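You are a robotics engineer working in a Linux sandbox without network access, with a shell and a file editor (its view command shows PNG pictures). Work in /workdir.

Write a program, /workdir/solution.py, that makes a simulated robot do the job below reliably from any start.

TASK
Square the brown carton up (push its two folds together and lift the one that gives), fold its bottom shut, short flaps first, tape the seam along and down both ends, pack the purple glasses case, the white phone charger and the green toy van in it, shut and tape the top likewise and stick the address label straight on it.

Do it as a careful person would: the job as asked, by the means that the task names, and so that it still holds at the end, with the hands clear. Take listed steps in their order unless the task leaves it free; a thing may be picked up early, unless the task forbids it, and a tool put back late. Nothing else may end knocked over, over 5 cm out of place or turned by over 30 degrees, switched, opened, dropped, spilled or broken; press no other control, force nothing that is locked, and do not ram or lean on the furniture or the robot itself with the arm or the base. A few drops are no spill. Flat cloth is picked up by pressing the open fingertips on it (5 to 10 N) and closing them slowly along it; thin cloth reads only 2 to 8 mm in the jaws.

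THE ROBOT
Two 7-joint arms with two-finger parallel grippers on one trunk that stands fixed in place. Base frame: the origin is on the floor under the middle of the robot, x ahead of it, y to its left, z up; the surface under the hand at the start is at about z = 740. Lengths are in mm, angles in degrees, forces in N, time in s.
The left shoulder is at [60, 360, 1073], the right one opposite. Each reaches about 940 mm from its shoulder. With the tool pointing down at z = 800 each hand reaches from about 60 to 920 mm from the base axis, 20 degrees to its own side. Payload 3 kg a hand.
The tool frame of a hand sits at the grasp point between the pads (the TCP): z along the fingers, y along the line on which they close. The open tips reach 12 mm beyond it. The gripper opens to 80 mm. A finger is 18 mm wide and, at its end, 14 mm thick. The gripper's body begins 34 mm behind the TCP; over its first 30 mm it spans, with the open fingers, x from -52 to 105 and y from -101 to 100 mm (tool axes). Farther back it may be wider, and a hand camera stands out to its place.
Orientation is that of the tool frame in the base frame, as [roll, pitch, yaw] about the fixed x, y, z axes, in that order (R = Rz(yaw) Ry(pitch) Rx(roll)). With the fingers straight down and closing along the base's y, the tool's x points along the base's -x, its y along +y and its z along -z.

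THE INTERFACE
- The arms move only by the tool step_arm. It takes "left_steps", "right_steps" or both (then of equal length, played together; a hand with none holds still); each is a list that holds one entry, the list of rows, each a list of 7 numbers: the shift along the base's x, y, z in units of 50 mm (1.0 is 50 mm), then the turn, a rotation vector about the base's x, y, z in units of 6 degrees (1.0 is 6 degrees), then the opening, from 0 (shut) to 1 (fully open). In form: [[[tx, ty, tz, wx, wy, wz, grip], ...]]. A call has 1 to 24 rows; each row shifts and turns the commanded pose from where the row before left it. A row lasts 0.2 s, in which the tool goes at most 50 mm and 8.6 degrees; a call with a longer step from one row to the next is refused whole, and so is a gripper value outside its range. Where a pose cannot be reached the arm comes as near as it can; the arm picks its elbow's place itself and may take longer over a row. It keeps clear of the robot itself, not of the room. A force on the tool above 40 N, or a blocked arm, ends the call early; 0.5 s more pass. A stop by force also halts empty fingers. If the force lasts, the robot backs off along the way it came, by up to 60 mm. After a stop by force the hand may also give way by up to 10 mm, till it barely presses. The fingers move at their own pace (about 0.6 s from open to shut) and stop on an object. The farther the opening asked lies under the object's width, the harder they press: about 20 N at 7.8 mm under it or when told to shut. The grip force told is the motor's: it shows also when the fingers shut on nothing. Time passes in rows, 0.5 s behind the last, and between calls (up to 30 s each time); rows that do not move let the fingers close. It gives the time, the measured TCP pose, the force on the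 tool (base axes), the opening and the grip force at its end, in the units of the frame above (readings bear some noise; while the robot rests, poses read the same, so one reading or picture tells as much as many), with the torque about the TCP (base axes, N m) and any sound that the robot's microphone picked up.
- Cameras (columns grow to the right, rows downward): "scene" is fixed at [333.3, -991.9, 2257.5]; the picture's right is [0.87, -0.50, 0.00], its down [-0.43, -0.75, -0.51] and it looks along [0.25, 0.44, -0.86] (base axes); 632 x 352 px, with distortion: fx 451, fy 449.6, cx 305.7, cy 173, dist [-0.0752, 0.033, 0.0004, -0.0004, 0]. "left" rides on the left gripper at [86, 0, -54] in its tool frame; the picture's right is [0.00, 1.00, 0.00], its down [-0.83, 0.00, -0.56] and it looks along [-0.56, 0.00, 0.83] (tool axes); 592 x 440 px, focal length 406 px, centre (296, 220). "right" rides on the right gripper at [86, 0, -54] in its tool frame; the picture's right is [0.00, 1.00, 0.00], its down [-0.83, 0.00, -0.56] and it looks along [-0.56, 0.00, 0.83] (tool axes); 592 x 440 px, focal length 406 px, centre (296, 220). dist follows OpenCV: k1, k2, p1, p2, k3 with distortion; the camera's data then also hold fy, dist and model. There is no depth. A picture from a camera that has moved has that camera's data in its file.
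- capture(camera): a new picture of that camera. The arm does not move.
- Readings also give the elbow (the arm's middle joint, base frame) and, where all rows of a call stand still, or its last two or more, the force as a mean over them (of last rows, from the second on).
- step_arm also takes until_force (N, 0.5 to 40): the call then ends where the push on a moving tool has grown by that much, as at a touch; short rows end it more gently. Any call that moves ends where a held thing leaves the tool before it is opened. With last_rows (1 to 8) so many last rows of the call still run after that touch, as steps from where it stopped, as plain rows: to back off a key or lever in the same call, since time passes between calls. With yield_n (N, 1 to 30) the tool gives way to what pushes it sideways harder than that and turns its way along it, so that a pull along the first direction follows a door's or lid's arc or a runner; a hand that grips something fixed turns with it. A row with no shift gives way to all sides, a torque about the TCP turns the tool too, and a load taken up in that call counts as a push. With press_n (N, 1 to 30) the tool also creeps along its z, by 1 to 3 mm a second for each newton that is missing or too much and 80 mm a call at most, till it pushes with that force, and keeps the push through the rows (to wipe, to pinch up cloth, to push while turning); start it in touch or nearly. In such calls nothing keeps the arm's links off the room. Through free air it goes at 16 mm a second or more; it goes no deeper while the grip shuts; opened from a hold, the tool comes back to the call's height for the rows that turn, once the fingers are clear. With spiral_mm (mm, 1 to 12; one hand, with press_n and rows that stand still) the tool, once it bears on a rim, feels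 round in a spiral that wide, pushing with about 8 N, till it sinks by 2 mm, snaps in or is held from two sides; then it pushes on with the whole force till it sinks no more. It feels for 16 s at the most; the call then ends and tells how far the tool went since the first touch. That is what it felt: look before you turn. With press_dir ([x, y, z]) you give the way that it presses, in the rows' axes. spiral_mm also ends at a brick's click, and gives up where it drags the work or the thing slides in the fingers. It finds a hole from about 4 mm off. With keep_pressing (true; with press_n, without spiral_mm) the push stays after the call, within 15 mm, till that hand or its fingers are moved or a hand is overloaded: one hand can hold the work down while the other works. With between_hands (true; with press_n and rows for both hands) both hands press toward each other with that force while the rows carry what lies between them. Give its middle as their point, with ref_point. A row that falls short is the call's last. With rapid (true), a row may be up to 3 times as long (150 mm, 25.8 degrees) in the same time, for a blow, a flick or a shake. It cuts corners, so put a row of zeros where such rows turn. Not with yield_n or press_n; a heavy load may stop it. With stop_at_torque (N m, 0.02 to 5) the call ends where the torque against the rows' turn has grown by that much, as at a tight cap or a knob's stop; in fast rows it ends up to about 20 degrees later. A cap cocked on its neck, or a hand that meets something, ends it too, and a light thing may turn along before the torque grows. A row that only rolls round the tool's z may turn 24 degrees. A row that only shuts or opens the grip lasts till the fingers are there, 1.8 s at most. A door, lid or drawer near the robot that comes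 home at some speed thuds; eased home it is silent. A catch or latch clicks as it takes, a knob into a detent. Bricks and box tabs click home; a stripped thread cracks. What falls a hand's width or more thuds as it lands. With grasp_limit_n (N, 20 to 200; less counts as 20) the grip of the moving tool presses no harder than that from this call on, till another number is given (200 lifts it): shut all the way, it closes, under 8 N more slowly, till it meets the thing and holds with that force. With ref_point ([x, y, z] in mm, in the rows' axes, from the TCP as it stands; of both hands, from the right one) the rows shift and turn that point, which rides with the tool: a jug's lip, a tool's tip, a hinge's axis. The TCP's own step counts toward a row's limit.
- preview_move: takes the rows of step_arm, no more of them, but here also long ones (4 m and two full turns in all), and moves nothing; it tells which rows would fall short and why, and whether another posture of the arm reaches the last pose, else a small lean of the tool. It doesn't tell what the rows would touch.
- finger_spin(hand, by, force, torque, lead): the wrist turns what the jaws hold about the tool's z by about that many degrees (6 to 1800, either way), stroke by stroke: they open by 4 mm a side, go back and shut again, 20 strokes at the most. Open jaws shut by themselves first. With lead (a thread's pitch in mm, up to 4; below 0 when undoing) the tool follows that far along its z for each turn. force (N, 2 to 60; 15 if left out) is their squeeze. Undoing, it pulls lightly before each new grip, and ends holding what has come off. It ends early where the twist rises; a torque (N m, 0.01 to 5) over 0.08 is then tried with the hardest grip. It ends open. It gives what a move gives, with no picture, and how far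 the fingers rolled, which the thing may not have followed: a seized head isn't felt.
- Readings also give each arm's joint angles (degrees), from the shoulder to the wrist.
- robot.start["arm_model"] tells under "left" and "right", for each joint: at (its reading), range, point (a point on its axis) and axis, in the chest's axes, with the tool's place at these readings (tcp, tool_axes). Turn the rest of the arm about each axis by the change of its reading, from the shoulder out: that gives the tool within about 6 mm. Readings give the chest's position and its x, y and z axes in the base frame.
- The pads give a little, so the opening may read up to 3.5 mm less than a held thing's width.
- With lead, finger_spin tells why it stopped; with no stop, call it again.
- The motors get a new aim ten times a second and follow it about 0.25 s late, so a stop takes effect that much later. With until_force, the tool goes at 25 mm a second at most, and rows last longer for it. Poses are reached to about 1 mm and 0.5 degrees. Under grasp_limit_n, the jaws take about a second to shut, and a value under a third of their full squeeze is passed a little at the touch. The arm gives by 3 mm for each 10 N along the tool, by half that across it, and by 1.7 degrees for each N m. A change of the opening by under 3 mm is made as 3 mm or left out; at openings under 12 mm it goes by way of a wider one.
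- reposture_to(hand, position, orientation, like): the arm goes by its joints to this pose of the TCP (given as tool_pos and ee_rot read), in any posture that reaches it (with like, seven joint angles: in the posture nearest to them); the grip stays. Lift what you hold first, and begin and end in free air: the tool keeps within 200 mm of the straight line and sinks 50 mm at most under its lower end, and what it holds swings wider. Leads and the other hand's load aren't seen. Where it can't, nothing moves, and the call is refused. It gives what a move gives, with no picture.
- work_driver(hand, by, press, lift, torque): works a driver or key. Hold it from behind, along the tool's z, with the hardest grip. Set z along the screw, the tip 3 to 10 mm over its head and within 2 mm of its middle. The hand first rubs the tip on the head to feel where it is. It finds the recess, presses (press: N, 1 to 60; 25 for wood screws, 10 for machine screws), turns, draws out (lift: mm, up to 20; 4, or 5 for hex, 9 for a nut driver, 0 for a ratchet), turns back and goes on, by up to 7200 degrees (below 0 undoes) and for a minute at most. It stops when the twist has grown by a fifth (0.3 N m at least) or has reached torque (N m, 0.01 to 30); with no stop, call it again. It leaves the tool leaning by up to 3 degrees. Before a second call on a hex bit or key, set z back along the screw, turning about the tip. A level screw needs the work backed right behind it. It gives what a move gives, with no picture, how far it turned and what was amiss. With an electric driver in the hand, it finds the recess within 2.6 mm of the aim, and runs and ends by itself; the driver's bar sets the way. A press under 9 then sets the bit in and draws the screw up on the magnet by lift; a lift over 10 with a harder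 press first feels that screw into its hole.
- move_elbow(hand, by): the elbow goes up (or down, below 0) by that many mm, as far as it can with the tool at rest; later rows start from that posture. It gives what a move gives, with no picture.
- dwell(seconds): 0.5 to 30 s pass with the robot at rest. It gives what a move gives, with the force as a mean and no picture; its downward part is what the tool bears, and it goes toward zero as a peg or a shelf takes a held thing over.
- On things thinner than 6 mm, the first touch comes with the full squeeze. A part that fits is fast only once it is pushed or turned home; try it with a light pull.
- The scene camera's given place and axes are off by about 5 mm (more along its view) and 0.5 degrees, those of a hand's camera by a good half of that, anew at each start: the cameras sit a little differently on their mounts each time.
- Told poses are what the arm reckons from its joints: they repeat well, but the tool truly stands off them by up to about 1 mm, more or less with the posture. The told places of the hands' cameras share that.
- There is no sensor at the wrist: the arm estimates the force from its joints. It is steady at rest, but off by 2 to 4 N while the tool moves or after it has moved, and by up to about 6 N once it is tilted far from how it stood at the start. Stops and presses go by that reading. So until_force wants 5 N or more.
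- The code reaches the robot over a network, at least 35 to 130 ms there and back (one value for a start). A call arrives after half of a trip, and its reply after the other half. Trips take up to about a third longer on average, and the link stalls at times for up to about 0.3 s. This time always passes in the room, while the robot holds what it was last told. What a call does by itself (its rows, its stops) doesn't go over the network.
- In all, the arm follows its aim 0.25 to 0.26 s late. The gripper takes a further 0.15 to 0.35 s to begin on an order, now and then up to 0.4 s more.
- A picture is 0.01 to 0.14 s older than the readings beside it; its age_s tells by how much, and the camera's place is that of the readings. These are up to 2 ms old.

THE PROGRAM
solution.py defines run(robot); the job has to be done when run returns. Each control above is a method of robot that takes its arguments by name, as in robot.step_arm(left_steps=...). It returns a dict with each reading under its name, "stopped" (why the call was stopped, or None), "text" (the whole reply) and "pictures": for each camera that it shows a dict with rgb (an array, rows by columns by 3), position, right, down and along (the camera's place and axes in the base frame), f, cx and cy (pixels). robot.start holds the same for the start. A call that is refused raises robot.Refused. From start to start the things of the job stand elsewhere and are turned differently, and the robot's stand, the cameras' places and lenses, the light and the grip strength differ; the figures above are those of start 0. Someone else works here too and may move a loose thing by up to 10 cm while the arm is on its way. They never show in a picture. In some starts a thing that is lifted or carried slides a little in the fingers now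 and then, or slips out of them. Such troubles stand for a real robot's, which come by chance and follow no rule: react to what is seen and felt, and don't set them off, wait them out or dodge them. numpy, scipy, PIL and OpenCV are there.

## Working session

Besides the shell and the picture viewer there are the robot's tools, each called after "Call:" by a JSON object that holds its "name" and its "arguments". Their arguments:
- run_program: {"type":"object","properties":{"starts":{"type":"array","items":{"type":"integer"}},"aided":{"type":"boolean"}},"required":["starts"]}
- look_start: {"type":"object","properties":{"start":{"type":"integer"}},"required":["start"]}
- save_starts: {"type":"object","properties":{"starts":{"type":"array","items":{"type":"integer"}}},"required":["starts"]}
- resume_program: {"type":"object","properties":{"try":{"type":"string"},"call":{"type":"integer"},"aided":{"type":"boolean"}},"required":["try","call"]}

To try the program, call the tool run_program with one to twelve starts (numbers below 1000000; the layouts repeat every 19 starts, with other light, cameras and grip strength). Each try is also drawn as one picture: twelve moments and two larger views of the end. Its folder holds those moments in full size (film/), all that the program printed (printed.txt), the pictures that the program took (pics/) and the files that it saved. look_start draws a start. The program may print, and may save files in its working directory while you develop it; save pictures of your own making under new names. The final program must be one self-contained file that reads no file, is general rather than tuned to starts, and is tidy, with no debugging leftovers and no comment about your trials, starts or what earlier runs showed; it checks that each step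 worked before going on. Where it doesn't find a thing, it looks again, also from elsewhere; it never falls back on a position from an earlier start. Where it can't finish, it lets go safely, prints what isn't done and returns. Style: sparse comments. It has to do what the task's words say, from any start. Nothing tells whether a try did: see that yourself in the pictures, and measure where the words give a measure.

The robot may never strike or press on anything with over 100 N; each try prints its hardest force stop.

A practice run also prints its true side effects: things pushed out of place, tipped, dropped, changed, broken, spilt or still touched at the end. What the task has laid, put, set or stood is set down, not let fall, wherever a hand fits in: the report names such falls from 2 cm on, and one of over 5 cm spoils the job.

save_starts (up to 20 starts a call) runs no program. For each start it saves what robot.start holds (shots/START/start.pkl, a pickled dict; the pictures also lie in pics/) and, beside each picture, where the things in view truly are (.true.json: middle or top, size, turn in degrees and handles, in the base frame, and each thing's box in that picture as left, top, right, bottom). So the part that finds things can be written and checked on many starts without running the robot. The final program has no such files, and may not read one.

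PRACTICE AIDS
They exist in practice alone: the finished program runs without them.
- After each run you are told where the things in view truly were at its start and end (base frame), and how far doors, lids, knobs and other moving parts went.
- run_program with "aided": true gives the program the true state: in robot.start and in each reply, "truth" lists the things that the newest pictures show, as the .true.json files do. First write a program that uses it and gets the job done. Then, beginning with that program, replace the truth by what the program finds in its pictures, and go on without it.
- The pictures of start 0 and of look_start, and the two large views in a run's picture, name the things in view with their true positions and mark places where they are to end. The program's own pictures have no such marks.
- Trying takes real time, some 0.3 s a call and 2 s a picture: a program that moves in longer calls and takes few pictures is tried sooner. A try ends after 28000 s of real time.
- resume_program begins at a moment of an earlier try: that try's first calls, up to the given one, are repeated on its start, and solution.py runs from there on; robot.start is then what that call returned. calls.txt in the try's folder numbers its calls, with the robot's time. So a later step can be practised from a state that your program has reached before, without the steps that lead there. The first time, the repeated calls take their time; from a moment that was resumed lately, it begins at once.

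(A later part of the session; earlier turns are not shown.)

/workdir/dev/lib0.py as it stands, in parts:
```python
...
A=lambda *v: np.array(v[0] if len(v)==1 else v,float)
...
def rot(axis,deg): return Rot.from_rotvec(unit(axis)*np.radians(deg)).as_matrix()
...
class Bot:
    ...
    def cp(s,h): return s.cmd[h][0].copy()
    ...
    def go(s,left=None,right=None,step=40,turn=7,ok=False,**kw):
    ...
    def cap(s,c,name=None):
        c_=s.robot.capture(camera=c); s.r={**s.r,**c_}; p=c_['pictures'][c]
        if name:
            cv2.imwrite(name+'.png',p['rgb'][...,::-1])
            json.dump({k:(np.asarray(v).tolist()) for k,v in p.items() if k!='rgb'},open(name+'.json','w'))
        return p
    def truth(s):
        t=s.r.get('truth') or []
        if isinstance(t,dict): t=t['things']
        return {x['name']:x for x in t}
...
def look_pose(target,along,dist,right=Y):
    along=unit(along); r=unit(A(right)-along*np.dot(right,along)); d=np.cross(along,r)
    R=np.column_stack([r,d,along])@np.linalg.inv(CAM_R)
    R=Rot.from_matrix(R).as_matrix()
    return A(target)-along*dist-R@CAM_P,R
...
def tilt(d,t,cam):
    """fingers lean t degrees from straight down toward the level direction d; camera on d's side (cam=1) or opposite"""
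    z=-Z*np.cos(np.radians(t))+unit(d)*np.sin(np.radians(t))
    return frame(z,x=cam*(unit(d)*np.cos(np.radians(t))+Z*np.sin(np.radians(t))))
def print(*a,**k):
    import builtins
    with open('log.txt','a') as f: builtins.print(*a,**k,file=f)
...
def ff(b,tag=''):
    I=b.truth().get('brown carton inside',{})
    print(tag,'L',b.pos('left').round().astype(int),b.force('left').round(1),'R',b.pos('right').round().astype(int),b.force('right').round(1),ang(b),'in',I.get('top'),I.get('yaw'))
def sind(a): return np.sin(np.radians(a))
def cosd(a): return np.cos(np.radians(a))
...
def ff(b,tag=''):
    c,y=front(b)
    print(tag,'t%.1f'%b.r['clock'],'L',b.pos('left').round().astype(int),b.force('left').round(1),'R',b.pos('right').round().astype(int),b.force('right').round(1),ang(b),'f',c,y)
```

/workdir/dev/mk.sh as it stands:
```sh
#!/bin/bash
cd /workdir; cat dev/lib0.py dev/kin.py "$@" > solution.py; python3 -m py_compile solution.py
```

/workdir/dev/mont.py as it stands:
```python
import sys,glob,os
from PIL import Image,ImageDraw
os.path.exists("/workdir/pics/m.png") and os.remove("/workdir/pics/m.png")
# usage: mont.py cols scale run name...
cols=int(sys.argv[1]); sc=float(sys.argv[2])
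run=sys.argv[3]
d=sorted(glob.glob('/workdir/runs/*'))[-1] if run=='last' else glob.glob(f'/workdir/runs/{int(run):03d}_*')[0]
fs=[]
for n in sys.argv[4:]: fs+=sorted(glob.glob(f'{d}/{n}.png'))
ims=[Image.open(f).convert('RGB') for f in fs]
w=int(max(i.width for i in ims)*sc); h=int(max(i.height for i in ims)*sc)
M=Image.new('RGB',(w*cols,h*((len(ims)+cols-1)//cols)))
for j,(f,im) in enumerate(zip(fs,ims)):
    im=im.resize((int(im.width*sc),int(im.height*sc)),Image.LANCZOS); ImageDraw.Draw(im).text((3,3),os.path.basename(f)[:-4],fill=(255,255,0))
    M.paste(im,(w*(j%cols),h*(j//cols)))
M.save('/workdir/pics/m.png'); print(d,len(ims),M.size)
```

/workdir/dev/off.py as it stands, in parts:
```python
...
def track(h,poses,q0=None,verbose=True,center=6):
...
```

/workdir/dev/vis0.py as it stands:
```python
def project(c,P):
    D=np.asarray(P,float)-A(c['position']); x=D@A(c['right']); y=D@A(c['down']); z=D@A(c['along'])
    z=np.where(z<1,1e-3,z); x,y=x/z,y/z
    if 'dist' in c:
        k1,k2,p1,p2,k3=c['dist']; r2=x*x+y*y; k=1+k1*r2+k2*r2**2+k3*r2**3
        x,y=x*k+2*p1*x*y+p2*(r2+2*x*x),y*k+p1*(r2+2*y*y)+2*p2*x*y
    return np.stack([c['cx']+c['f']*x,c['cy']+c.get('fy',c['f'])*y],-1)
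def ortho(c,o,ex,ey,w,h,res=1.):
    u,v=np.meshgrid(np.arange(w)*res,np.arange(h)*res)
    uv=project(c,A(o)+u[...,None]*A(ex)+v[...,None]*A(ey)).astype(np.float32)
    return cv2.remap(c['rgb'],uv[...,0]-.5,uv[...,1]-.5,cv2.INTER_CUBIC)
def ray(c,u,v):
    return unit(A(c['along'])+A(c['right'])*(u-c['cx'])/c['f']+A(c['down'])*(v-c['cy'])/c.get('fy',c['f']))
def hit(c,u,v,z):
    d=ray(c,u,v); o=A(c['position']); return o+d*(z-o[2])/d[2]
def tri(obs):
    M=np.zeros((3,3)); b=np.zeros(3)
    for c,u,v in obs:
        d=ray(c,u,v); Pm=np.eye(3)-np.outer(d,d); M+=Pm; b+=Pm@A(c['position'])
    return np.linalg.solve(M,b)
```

View /workdir/pics/m.png

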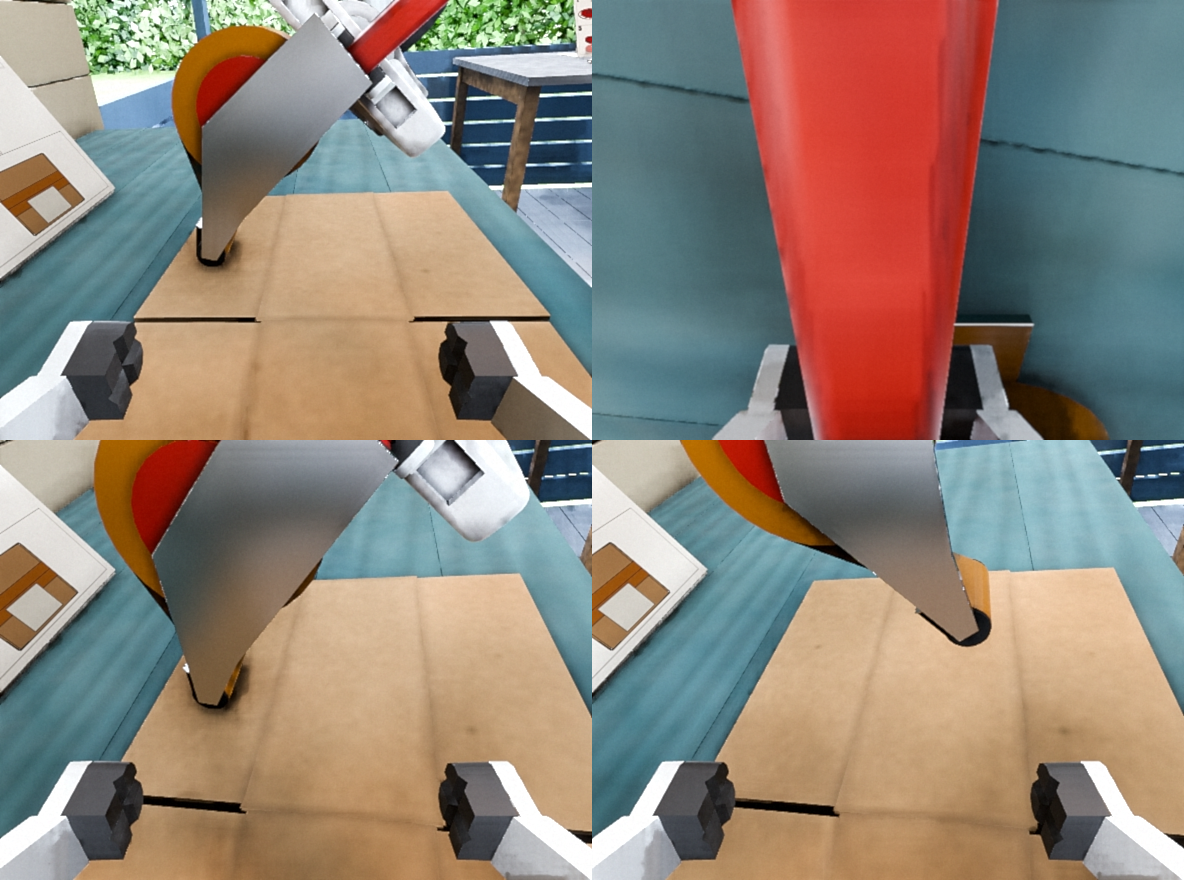

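```bash
cd /workdir; cat > /tmp/t1.py <<'E'
exec(open('/workdir/dev/off.py').read())
gp=A(-40,-18,0); RT=np.diag([-1.,1,-1])
def pose(c,a):
    Gn=np.column_stack([A(cosd(a),0,-sind(a)),A(sind(a),0,cosd(a)),-Y])
    return A(c)+Gn@(gp-A(141.5,-52,0)),Gn@RT
for cx,H in ((640,928),(640,845)):
    print(cx,H)
    P=[(A(710,-620,870),rot(Z,10)@RT),(A(700,-450,1000),pose((0,0,0),60)[1])]
    P+=[pose((cx+136,-110,H-50),a) for a in (97,110,120)]+[pose((cx+136,-110,H),97),pose((cx+122,-110,H+12),45),pose((cx,-110,H+12),30),pose((cx-122,-110,H+12),30),pose((cx-136,-110,H),0),pose((cx-136,-110,H-50),-30),pose((cx-136,-110,H-50),-60),pose((cx-136,-110,H-50),30),pose((cx-150,-110,H-50),60)]
    track('right',P)
E
python3 /tmp/t1.py
```

```text
640 928
r [ 710. -620.  870.] [-18  40  -5  90   4  50 -34] err 0 margin 59
r [ 700. -450. 1000.] [-37  49  14  80  65 106  21] err 0 margin 50
r [ 831.9 -110.  1054. ] [-7 59 21 58 76 79 73] err 0 margin 40
r [ 870.  -110.  1036.9] [ -4  82  37  21  54  81 101] err 8 margin 15
r [ 896.2 -110.  1018.2] [-16  94  89  36   0  67 116] err 29 margin 3
r [ 831.9 -110.  1104. ] [-29  76  75  61  23  61  90] err 0 margin 23
r [ 657.7 -110.  1092.4] [-58  61  82 114  44  43  19] err 0 margin 38
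r [ 499.8 -110.  1060.2] [-78  60  93 144  57  34 -11] err 0 margin 30
r [ 377.8 -110.  1060.2] [-95  60 107 164  70  32 -20] err 0 margin 10
r [ 322.5 -110.   962. ] [-88  59  89 169  74  32 -72] err 0 margin 5
r [ 329.8 -110.   816.7] [ -64   65   54  155   69   37 -121] err 0 margin 19
r [ 383.8 -110.   737.8] [ -52   73   45  138   63   42 -149] err 0 margin 26
r [ 363.8 -110.   998.2] [-95  29 103 163  88  60 -38] err 0 margin 11
r [ 428.7 -110.  1052.2] [-94  34 104 154  82  56   4] err 0 margin 20
640 845
r [ 710. -620.  870.] [-18  40  -5  90   4  50 -34] err 0 margin 59
r [ 700. -450. 1000.] [-37  49  14  80  65 106  21] err 0 margin 50
r [ 831.9 -110.   971. ] [-6 67 20 54 75 79 68] err 0 margin 32
r [ 870.  -110.   953.9] [-13  95  78  30  11  72  99] err 11 margin 4
r [ 896.2 -110.   935.2] [-12  95  75  30  14  69 108] err 35 margin 4
r [ 831.9 -110.  1021. ] [-28  83  74  61  20  60  85] err 0 margin 16
r [ 657.7 -110.  1009.4] [-54  66  75 113  43  43  11] err 0 margin 33
r [ 499.8 -110.   977.2] [-71  62  80 142  57  35 -22] err 0 margin 32
r [ 377.8 -110.   977.2] [-84  58  89 161  71  34 -35] err 0 margin 13
r [ 322.5 -110.   879. ] [-73  61  67 162  72  35 -85] err 0 margin 12
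r [ 329.8 -110.   733.7] [ -54   74   42  144   65   40 -126] err 0 margin 25
r [ 383.8 -110.   654.8] [ -43   81   35  126   63   48 -153] err 0 margin 18
r [ 363.8 -110.   915.2] [-56  25  61 158  89  68 -51] err 0 margin 16
r [ 428.7 -110.   969.2] [-60  18  67 151  90  73  -9] err 0 margin 23
```

```bash
cd /workdir; cat > dev/gun.py <<'E'
GP=A(-40,-18,0); RT=np.diag([-1.,1,-1]); ROLLER=A(141.5,-52,0)
def gun(c,a):
    Gn=np.column_stack([A(cosd(a),0,-sind(a)),A(sind(a),0,cosd(a)),-Y])
    return A(c)+Gn@(GP-ROLLER),Gn@RT
def take_gun(b,O,yaw):
    G=rot(Z,yaw)
    b.go(right=[(O+G@GP+130*Z,G@RT,50),(O+G@GP,)],step=30)
    b.go(right=[(None,None,0,6)]); b.go(right=[(b.cp('right')+130*Z,)],step=20)
KNOWN=('brown carton','label feeder','red tape gun','address label','purple','white phone','green toy')
def gg(b,tag=''):
    ff(b,tag); print('    T',b.r['right_wrist_torque'],b.r['right_finger_gap'],[{k:v for k,v in t.items() if k!='box'} for n,t in b.truth().items() if not n.startswith(KNOWN) or ('tape' in n and 'gun' not in n)])
E
cat > dev/e2.py <<'E'
def run(robot):
    b=Bot(robot); C=A(642,-110,0); T=927.75; XF=C[0]+123.5
    try:
        take_gun(b,A(749,-596,769),10)
        b.go(right=[((720,-450,1000),gun((0,0,0),60)[1]),gun((XF+40,-250,T-20),95),gun((XF+30,-110,T-52),95)]); gg(b,'near')
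        for d in (12,9,6):
            b.go(right=[gun((XF+d,-110,T-52),97),(None,None,None,2)],step=5); gg(b,d)
        b.go(right=[gun((XF+6,-110,T-25),97)],step=5); gg(b,'-25'); b.cap('scene','a0')
        b.go(right=[gun((XF+6,-110,T-2),97)],step=5); gg(b,'edge')
        b.go(right=[gun((XF+(6+t/30)*cosd(t),-110,T+(6+t/30)*sind(t)),97-t/6) for t in (15,30,45,60,75,90)],step=3,turn=3); gg(b,'over')
        b.go(right=[gun((XF-55,-110,T+9),82)],step=6); gg(b,'top'); b.cap('scene','a1')
        b.go(left=[(b.cp('left')+A(0,0,25),),(b.cp('left')+A(0,120,90),)],step=10); gg(b,'off')
        b.go(left=[look_pose((XF-20,-110,T),(0,-1,-.6),250,right=-X)]); b.cap('left','a2'); gg(b,'look')
    except Halt: pass
E
dev/mk.sh dev/gun.py dev/e2.py
```

```text
(no output)
```

Call:
{"name": "resume_program", "arguments": {"try": "031_start9", "call": 52, "aided": true}}

```text
start 9: the program ran to its end; ended at 192 s after 17 calls; force stops 0; side effects: post gun is still touched; picture: runs/032_start9/film.png
truly, at the start (base frame, mm): brown carton middle [735.0, -185.0, 742.0], turned -90.0 degrees; purple glasses case middle [675.0, 5.0, 758.0], turned 2.0 degrees; brown carton inside top [690.0, -185.0, 828.0], turned -90.0 degrees; white phone charger middle [598.0, 195.0, 754.0], turned 123.0 degrees; green toy van middle [699.0, 145.0, 759.0], turned -99.0 degrees; address label middle [875.0, 55.0, 815.0], turned -90.0 degrees; brown carton back bottom flap middle [641.0, -355.0, 752.0], turned to 0.0 degrees (shut 90.0, open 0.0); brown carton right bottom flap middle [645.0, -390.0, 745.0], turned to -0.0 degrees (shut 90.0, open 0.0); brown carton back wall middle [735.0, -355.0, 752.0], turned to 178.0 degrees (shut 90.0, open 0.0);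 brown carton right wall middle [735.0, -391.0, 745.0], turned to 2.0 degrees (shut 90.0, open 0.0); brown carton front bottom flap middle [641.0, -185.0, 742.0], turned to 0.0 degrees (shut 90.0, open 0.0); brown carton left bottom flap middle [645.0, -150.0, 749.0], turned to 0.0 degrees (shut 90.0, open 0.0); brown carton back top flap middle [829.0, -355.0, 752.0], turned to 0.0 degrees (shut 90.0, open 0.0); brown carton right top flap middle [825.0, -390.0, 745.0], turned to -0.0 degrees (shut 90.0, open 0.0); red tape gun middle [749.0, -596.0, 769.0], turned 10.0 degrees; brown carton left wall middle [735.0, -150.0, 749.0], turned to 2.0 degrees (shut 90.0, open 0.0)
truly, at the end (base frame, mm): brown carton middle [638.0, -196.0, 876.0], turned 0.0 degrees; purple glasses case middle [660.0, 270.0, 758.0], turned 2.0 degrees; brown carton inside top [638.0, -109.0, 921.0], turned 0.0 degrees; white phone charger middle [598.0, 195.0, 754.0], turned 123.0 degrees; address label middle [875.0, 55.0, 815.0], turned -90.0 degrees; red tape gun middle [749.0, -110.0, 1091.0], turned 0.0 degrees; brown carton back wall middle [640.0, -22.0, 876.0], turned to 90.7 degrees (shut 90.0, open 0.0); brown carton back bottom flap middle [640.0, -65.0, 927.0], turned to 90.3 degrees (shut 90.0, open 0.0); brown carton right bottom flap middle [718.0, -109.0, 923.0], turned to 90.0 degrees (shut 90.0, open 0.0); brown carton right wall middle [761.0, -109.0, 876.0], turned to 89.3 degrees (shut 90.0, open 0.0); brown carton front bottom flap middle [638.0, -153.0, 927.0], turned to 90.3 degrees (shut 90.0, open 0.0); brown carton right top flap middle [760.0, -109.0, 787.0], turned to 0.9 degrees (shut 90.0, open 0.0); brown carton left bottom flap middle [560.0, -109.0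, 923.0], turned to 90.0 degrees (shut 90.0, open 0.0); label feeder middle [901.0, 55.0, 777.0], turned -90.0 degrees; brown carton left wall middle [517.0, -109.0, 876.0], turned to 89.3 degrees (shut 90.0, open 0.0); brown carton front top flap middle [638.0, -195.0, 783.0], turned to 1.5 degrees (shut 90.0, open 0.0)
truly, parts that move: brown carton back bottom flap turns from 90 (shut) to 0 (open) degrees: 0 at the start, -15.4 to 90.3 on the way, 90.3 at the end; brown carton right bottom flap turns from 90 (shut) to 0 (open) degrees: -0 at the start, -5.7 to 165.3 on the way, 90 at the end; brown carton back wall turns from 90 (shut) to 0 (open) degrees: 178 at the start, 45.5 to 178 on the way, 90.7 at the end; brown carton right wall turns from 90 (shut) to 0 (open) degrees: 2 at the start, 2 to 134.5 on the way, 89.3 at the end; brown carton front bottom flap turns from 90 (shut) to 0 (open) degrees: 0 at the start, 0 to 90.3 on the way, 90.3 at the end; brown carton left bottom flap turns from 90 (shut) to 0 (open) degrees: 0 at the start, -30.9 to 158.8 on the way, 90 at the end; brown carton back top flap turns from 90 (shut) to 0 (open) degrees: 0 at the start, -0.9 to 4.1 on the way, 1.5 at the end; brown carton right top flap turns from 90 (shut) to 0 (open) degrees: -0 at the start, -0 to 1.2 on the way, 0.9 at the end
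```

```bash
cd /workdir; dev/lg | cut -c1-320; python3 dev/mont.py 2 1 last 'a*'
```

```text
near t168.1 L [ 561 -110  942] [ 0.2 -1.5  8.3] R [ 846 -110 1053] [ 3.2 -2.  -3.6] bbf=88 btf=2 fbf=87 lbf=90 rbf=90 W=87.7 f [ 639. -196.  876.] 0.0
    T [-0.39, 0.45, 0.2] 22.1 []
12 t169.7 L [ 561 -111  942] [0.  0.  8.5] R [ 834 -110 1051] [ 5.  -0.3 -4.4] bbf=88 fbf=87 ftf=2 lbf=90 rbf=90 W=87.7 f [ 639. -196.  876.] 0.0
    T [-0.39, 0.33, 0.21] 22.1 []
9 t170.9 L [ 561 -111  942] [-0.5  0.1  8.5] R [ 832 -110 1051] [ 7.5 -0.9 -4.9] bbf=88 fbf=87 ftf=2 lbf=90 rbf=90 W=87.7 f [ 639. -196.  877.] 0.0
    T [-0.22, 0.05, 0.07] 22.1 []
6 t172.2 L [ 561 -111  942] [-1.4  0.1  8.6] R [ 829 -110 1052] [ 9.  -1.1 -4.9] bbf=88 fbf=87 ftf=2 lbf=90 rbf=90 W=87.7 f [ 639. -196.  877.] 0.0
    T [-0.13, -0.34, 0.24] 22.1 []
   note: ['heard: rip']
-25 t174.0 L [ 561 -111  942] [-2.5  0.2  9.8] R [ 830 -110 1078] [ 8.2  0.4 -6. ] bbf=89 fbf=88 ftf=2 lbf=90 rbf=90 W=87.7 f [ 639. -196.  877.] 0.0
    T [-0.1, -0.39, 0.11] 22.1 []
   note: ['heard: rip']
edge t175.8 L [ 561 -111  942] [-2.7  0.2  8.8] R [ 829 -110 1101] [ 7.8 -1.1 -5.6] bbf=89 fbf=88 ftf=2 lbf=90 rbf=90 W=87.7 f [ 639. -196.  877.] 0.0
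    T [-0.26, -0.24, -0.07] 22.1 []
   note: ['heard: rip']
over t181.1 L [ 561 -111  942] [-1.8  0.1  9.1] R [ 775 -110 1121] [ 9.6 -2.1 -2.7] bbf=89 fbf=88 ftf=2 lbf=90 rbf=90 W=87.8 f [ 639. -196.  876.] 0.0
    T [-0.23, -0.5, 0.26] 22.1 []
top t183.7 L [ 560 -111  940] [-2.1 -0.2  6.7] R [ 718 -108 1124] [3.9 0.3 5.5] bbf=90 fbf=90 ftf=2 lbf=90 rbf=90 W=89.3 f [ 638. -196.  876.] 0.0
    T [-0.26, 0.07, 0.08] 25.9 []
off t187.9 L [ 561   10 1026] [-1.2 -1.4 -0.4] R [ 718 -108 1125] [ 3.8 -0.2  5.5] bbf=90 fbf=90 lbf=90 rbf=90 W=89.3 f [ 638. -196.  876.] 0.0
    T [-0.14, 0.17, 0.05] 25.9 []
look t192.1 L [744  46 967] [-1.9 -5.3 -4.4] R [ 719 -108 1125] [3.6 0.  7.5] bbf=90 fbf=90 lbf=90 rbf=90 W=89.3 f [ 638. -196.  876.] 0.0
    T [-0.27, 0.02, 0.05] 25.8 []
/workdir/runs/032_start9 3 (1264, 880)
```

View /workdir/pics/m.png

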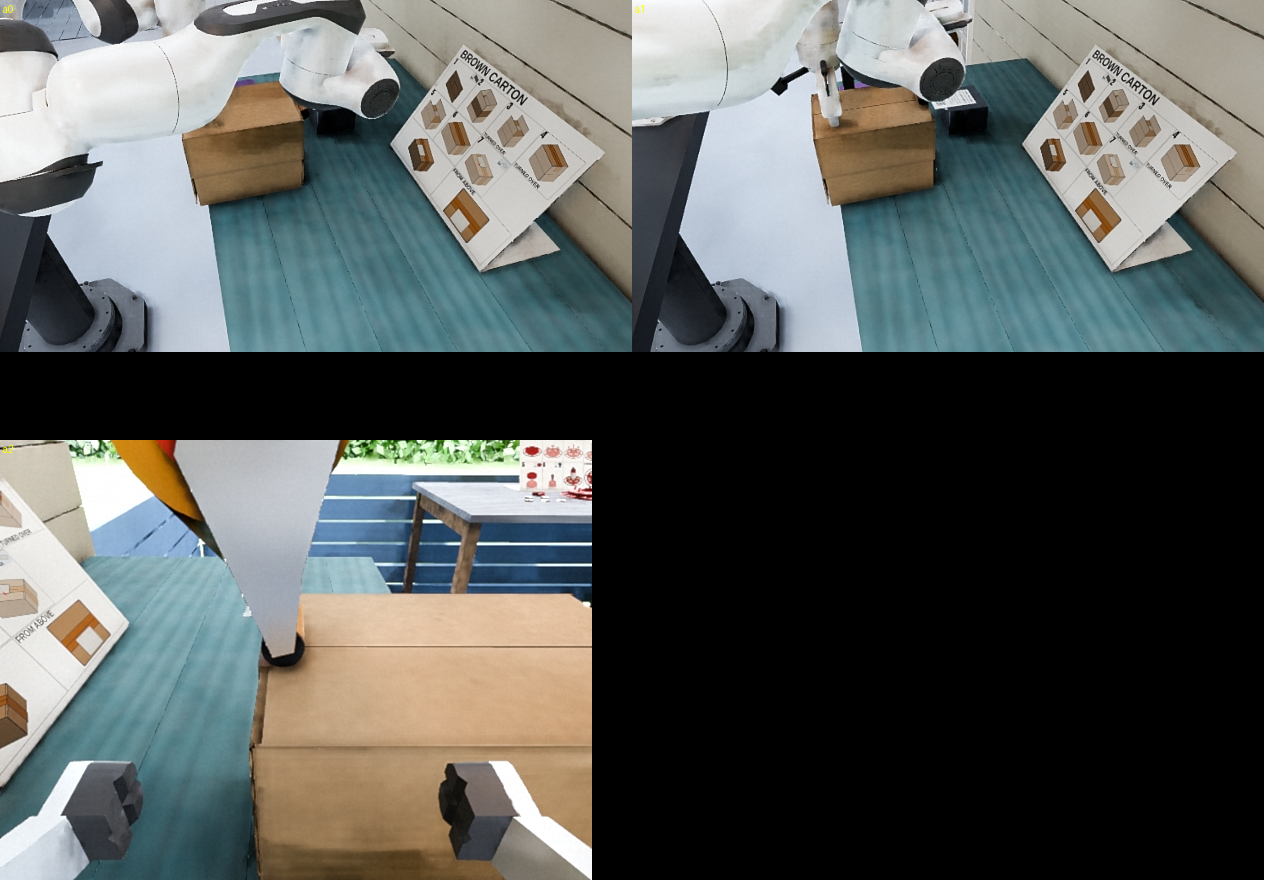

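```bash
cd /workdir; cat >> dev/gun.py <<'E'
def side_hold(b,O,T):
    R=tilt(-Y,45,-1); k=A(9,0,12); c=A(O[0],O[1]+62,T)
    b.go(left=[(b.cp('left')+A(0,0,30),),(b.cp('left')+A(0,130,70),),(c+A(0,30,60)-R@k,R,80),(c+6*Z-R@k,)],step=25)
    b.go(left=[(c-6*Z-R@k,)],step=4)
E
cat > dev/e2.py <<'E'
def run(robot):
    b=Bot(robot); C=A(640,-110,0); T=927.75; XF=C[0]+123.5+2; XN=C[0]-123.5+2
    def g(x,z,a): return gun((x,-110,z),a)
    try:
        take_gun(b,A(749,-596,769),10)
        b.go(right=[((720,-450,1000),gun((0,0,0),60)[1]),gun((XF+40,-250,T-20),95),g(XF+30,T-55,95)]); gg(b,'near')
        b.go(right=[g(XF+9,T-55,97),(None,None,None,2)],step=5); gg(b,'on')
        b.go(right=[g(XF+9,T-2,97),g(XF+8,T+8,95),g(XF+4,T+14,92)],step=5); gg(b,'edge')
        b.go(right=[g(XF-8,T+15,88),g(XF-20,T+12,85)],step=4,turn=3); gg(b,'over')
        b.go(right=[g(XF-55,T+11,82)],step=6); gg(b,'top')
        side_hold(b,C,T); gg(b,'side'); b.cap('left','a0')
        b.go(right=[g(XF-100,T+10,45),g(C[0],T+8,32)],step=8,turn=4); gg(b,'mid'); b.cap('left','a1')
        b.go(right=[g(XN+5,T+8,32)],step=10); gg(b,'end')
        b.go(right=[g(XN-9*sind(t),T+9*cosd(t),32-t/6) for t in (0,22,45,68,90)],step=4,turn=3); gg(b,'round')
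        b.go(right=[g(XN-10,T-70,17)],step=6); gg(b,'down'); b.cap('scene','a2')
        for a in (35,50,58,66,74):
            d=max(12,27.5*cosd(117-a))-2
            b.go(right=[g(XN-d,T-70,a)],step=6,turn=3); gg(b,a)
        b.cap('scene','a3')
        b.go(right=[g(XN-50,T-70,74)],step=5); gg(b,'away')
        b.go(right=[g(XN-90,T-70,74)],step=5); gg(b,'away'); b.cap('scene','a4')
        b.go(left=[(b.cp('left')+A(0,40,60),),look_pose((XN,-110,T-20),(.55,-1,-.8),250,right=-X)]); b.cap('left','a5'); gg(b,'look')
    except Halt: pass
E
dev/mk.sh dev/gun.py dev/e2.py
```

```text
(no output)
```

Call:
{"name": "resume_program", "arguments": {"try": "031_start9", "call": 52, "aided": true}}

```text
start 9: the program ran to its end; ended at 216 s after 25 calls; force stops 1, the hardest at 45 N; side effects: post carton back bottom is still touched; post gun is still touched; picture: runs/033_start9/film.png
truly, at the start (base frame, mm): brown carton middle [735.0, -185.0, 742.0], turned -90.0 degrees; purple glasses case middle [675.0, 5.0, 758.0], turned 2.0 degrees; brown carton inside top [690.0, -185.0, 828.0], turned -90.0 degrees; white phone charger middle [598.0, 195.0, 754.0], turned 123.0 degrees; green toy van middle [699.0, 145.0, 759.0], turned -99.0 degrees; address label middle [875.0, 55.0, 815.0], turned -90.0 degrees; brown carton back bottom flap middle [641.0, -355.0, 752.0], turned to 0.0 degrees (shut 90.0, open 0.0); brown carton right bottom flap middle [645.0, -390.0, 745.0], turned to -0.0 degrees (shut 90.0, open 0.0); brown carton back wall middle [735.0, -355.0, 752.0], turned to 178.0 degrees (shut 90.0, open 0.0); brown carton right wall middle [735.0, -391.0, 745.0], turned to 2.0 degrees (shut 90.0, open 0.0); brown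 carton front bottom flap middle [641.0, -185.0, 742.0], turned to 0.0 degrees (shut 90.0, open 0.0); brown carton left bottom flap middle [645.0, -150.0, 749.0], turned to 0.0 degrees (shut 90.0, open 0.0); brown carton back top flap middle [829.0, -355.0, 752.0], turned to 0.0 degrees (shut 90.0, open 0.0); brown carton right top flap middle [825.0, -390.0, 745.0], turned to -0.0 degrees (shut 90.0, open 0.0); red tape gun middle [749.0, -596.0, 769.0], turned 10.0 degrees; brown carton left wall middle [735.0, -150.0, 749.0], turned to 2.0 degrees (shut 90.0, open 0.0)
truly, at the end (base frame, mm): brown carton middle [652.0, -196.0, 876.0], turned 1.0 degrees; purple glasses case middle [660.0, 270.0, 758.0], turned 2.0 degrees; brown carton inside top [651.0, -109.0, 921.0], turned 1.0 degrees; green toy van middle [699.0, 145.0, 759.0], turned -99.0 degrees; address label middle [875.0, 55.0, 815.0], turned -90.0 degrees; brown carton back bottom flap middle [654.0, -65.0, 927.0], turned to 90.3 degrees (shut 90.0, open 0.0); red tape gun middle [499.0, -106.0, 1018.0], turned -7.0 degrees; brown carton back wall middle [653.0, -22.0, 876.0], turned to 91.1 degrees (shut 90.0, open 0.0); brown carton left bottom flap middle [574.0, -111.0, 918.0], turned to 97.4 degrees (shut 90.0, open 0.0); brown carton right bottom flap middle [732.0, -107.0, 920.0], turned to 94.3 degrees (shut 90.0, open 0.0); brown carton front bottom flap middle [652.0, -152.0, 927.0], turned to 90.6 degrees (shut 90.0, open 0.0); brown carton left wall middle [531.0, -110.0, 876.0], turned to 88.9 degrees (shut 90.0, open 0.0); brown carton right wall middle [775.0, -107.0, 876.0], turned to 88.9 degrees (shut 90.0, open 0.0); brown carton left top flap middle [530.0, -110.0, 787.0],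 turned to -1.2 degrees (shut 90.0, open 0.0); brown carton right top flap middle [774.0, -107.0, 787.0], turned to 0.9 degrees (shut 90.0, open 0.0); brown carton front top flap middle [652.0, -195.0, 783.0], turned to 1.1 degrees (shut 90.0, open 0.0)
truly, parts that move: brown carton back bottom flap turns from 90 (shut) to 0 (open) degrees: 0 at the start, 0 to 90.3 on the way, 90.3 at the end; brown carton right bottom flap turns from 90 (shut) to 0 (open) degrees: -0 at the start, -0 to 94.4 on the way, 94.3 at the end; brown carton back wall turns from 90 (shut) to 0 (open) degrees: 178 at the start, 91.1 to 178 on the way, 91.1 at the end; brown carton right wall turns from 90 (shut) to 0 (open) degrees: 2 at the start, 2 to 88.9 on the way, 88.9 at the end; brown carton front bottom flap turns from 90 (shut) to 0 (open) degrees: 0 at the start, 0 to 90.6 on the way, 90.6 at the end; brown carton left bottom flap turns from 90 (shut) to 0 (open) degrees: 0 at the start, 0 to 97.5 on the way, 97.4 at the end; brown carton back top flap turns from 90 (shut) to 0 (open) degrees: 0 at the start, 0 to 0 on the way, 0 at the end; brown carton right top flap turns from 90 (shut) to 0 (open) degrees: -0 at the start, -0 to 0.9 on the way, 0.9 at the end
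```

```bash
cd /workdir; dev/lg | sed 's/btf=[0-9]* //; s/ftf=[0-9]* //; s/lbf=90 rbf=90//' | cut -c1-220; python3 dev/mont.py 2 1 last 'a*'
```

```text
near t168.1 L [ 561 -111  942] [ 0.  -1.4  8.3] R [ 846 -110 1050] [ 3.3 -2.  -3.5] bbf=88 fbf=87  W=87.7 f [ 639. -196.  876.] 0.0
    T [-0.4, 0.44, 0.21] 22.1 []
on t169.7 L [ 561 -111  942] [-0.6 -1.   8.2] R [ 832 -110 1048] [ 8.1 -0.1 -4. ] bbf=88 fbf=87  W=87.7 f [ 639. -196.  877.] 0.0
    T [-0.48, -0.09, 0.27] 22.1 []
edge t173.9 L [ 561 -111  942] [-0.1 -0.5  8.2] R [ 811 -109 1121] [ 4.4  1.  -5.3] bbf=88 fbf=87  W=87.7 f [ 639. -196.  876.] 0.0
    T [0.01, 0.3, 0.25] 22.1 []
   note: ['heard: rip']
over t177.2 L [ 561 -110  940] [ 0.2 -0.9  5.5] R [ 764 -109 1124] [4.4 0.  1.5] bbf=90 fbf=90  W=87.7 f [ 639. -196.  876.] 0.0
    T [-0.01, 0.49, 0.22] 22.1 []
   note: ['heard: rip']
top t179.4 L [ 561 -110  940] [ 0.6 -0.5  5. ] R [ 720 -109 1125] [ 3.5 -0.3  4.2] bbf=90 fbf=90  W=87.7 f [ 639. -195.  876.] 0.0
    T [-0.14, 0.36, 0.0] 22.1 []
side t187.1 L [640 -45 943] [-4.9  0.5 22.3] R [ 720 -109 1125] [ 4.  -2.   4.8] bbf=90 fbf=90  W=87.7 f [ 639. -197.  876.] 0.0
    T [-0.4, 0.64, 0.15] 22.1 []
   note: ['heard: rip, rip']
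   note: ['heard: rip']
mid t194.6 L [640 -45 943] [-4.8 -1.  22.4] R [ 505 -109 1060] [ 4.8 -1.   2.3] bbf=90 fbf=90  W=87.7 f [ 639. -198.  876.] 0.0
    T [-0.18, -0.05, 0.21] 22.2 []
   note: ['heard: rip, rip']
end t197.8 L [640 -45 943] [-4.9 -0.5 22.6] R [ 389 -109 1060] [5.2 0.8 1.2] bbf=90 fbf=90  W=87.7 f [ 639. -198.  876.] 0.0
    T [-0.16, -0.32, 0.13] 22.2 []
   note: ['heard: rip']
round t202.0 L [640 -45 943] [-5.2 -0.1 22.9] R [ 346 -109 1012] [ 1.5 -1.2 -6.2] bbf=90 fbf=90  W=87.7 f [ 639. -198.  876.] 0.0
    T [-0.03, 0.82, 0.19] 22.1 []
down t205.2 L [640 -45 943] [-4.6 -0.6 22.5] R [ 346 -109  942] [ 1.4  0.7 -5.6] bbf=90 fbf=90  W=87.7 f [ 639. -198.  876.] 0.0
    T [-0.24, 0.72, 0.1] 22.1 []
35 t208.7 L [640 -45 943] [-5.3 -0.7 22.9] R [ 380 -109  988] [ 0.1  0.7 -4.8] bbf=90 fbf=90  W=87.7 f [ 639. -198.  876.] 0.0
    T [-0.06, 1.05, -0.04] 22.1 []
50 t211.1 L [642 -45 943] [-0.8 -2.2 21. ] R [ 416 -108 1018] [-5.9 -1.9 -1.4] bbf=90 fbf=90  W=87.7 f [ 643. -197.  876.] 0.0
    T [-0.35, 1.15, 0.04] 22.1 []
58 t212.5 L [644 -43 943] [ 5.1 -2.3 20.7] R [ 435 -107 1031] [-15.1   0.6   9.3] bbf=90 fbf=90  W=87.8 f [ 646. -195.  876.] 1.0
    T [-0.32, 1.06, -0.06] 22.2 []
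66 t214.0 L [644 -43 943] [ 6.  -1.6 20.2] R [ 454 -106 1043] [-20.3  -1.7  23.2] bbf=90 fbf=90  W=88.4 f [ 649. -195.  876.] 1.0
    T [-0.36, 1.24, 0.13] 22.7 []
   stopped: stopped in row 4 (right hand): the force on the tool passed its limit at 45 N (the readings are from after the stop); the commande
HALT t215.6 L [645 -43 943] [-0.3 -2.3  1.4] R [ 474 -103 1052] [ 1.4  0.9 -0.9] bbf=90 fbf=91 lbf=98 rbf=94 W=88.9 f [ 652. -196.  876.] 1.0
/workdir/runs/033_start9 3 (1264, 880)
```

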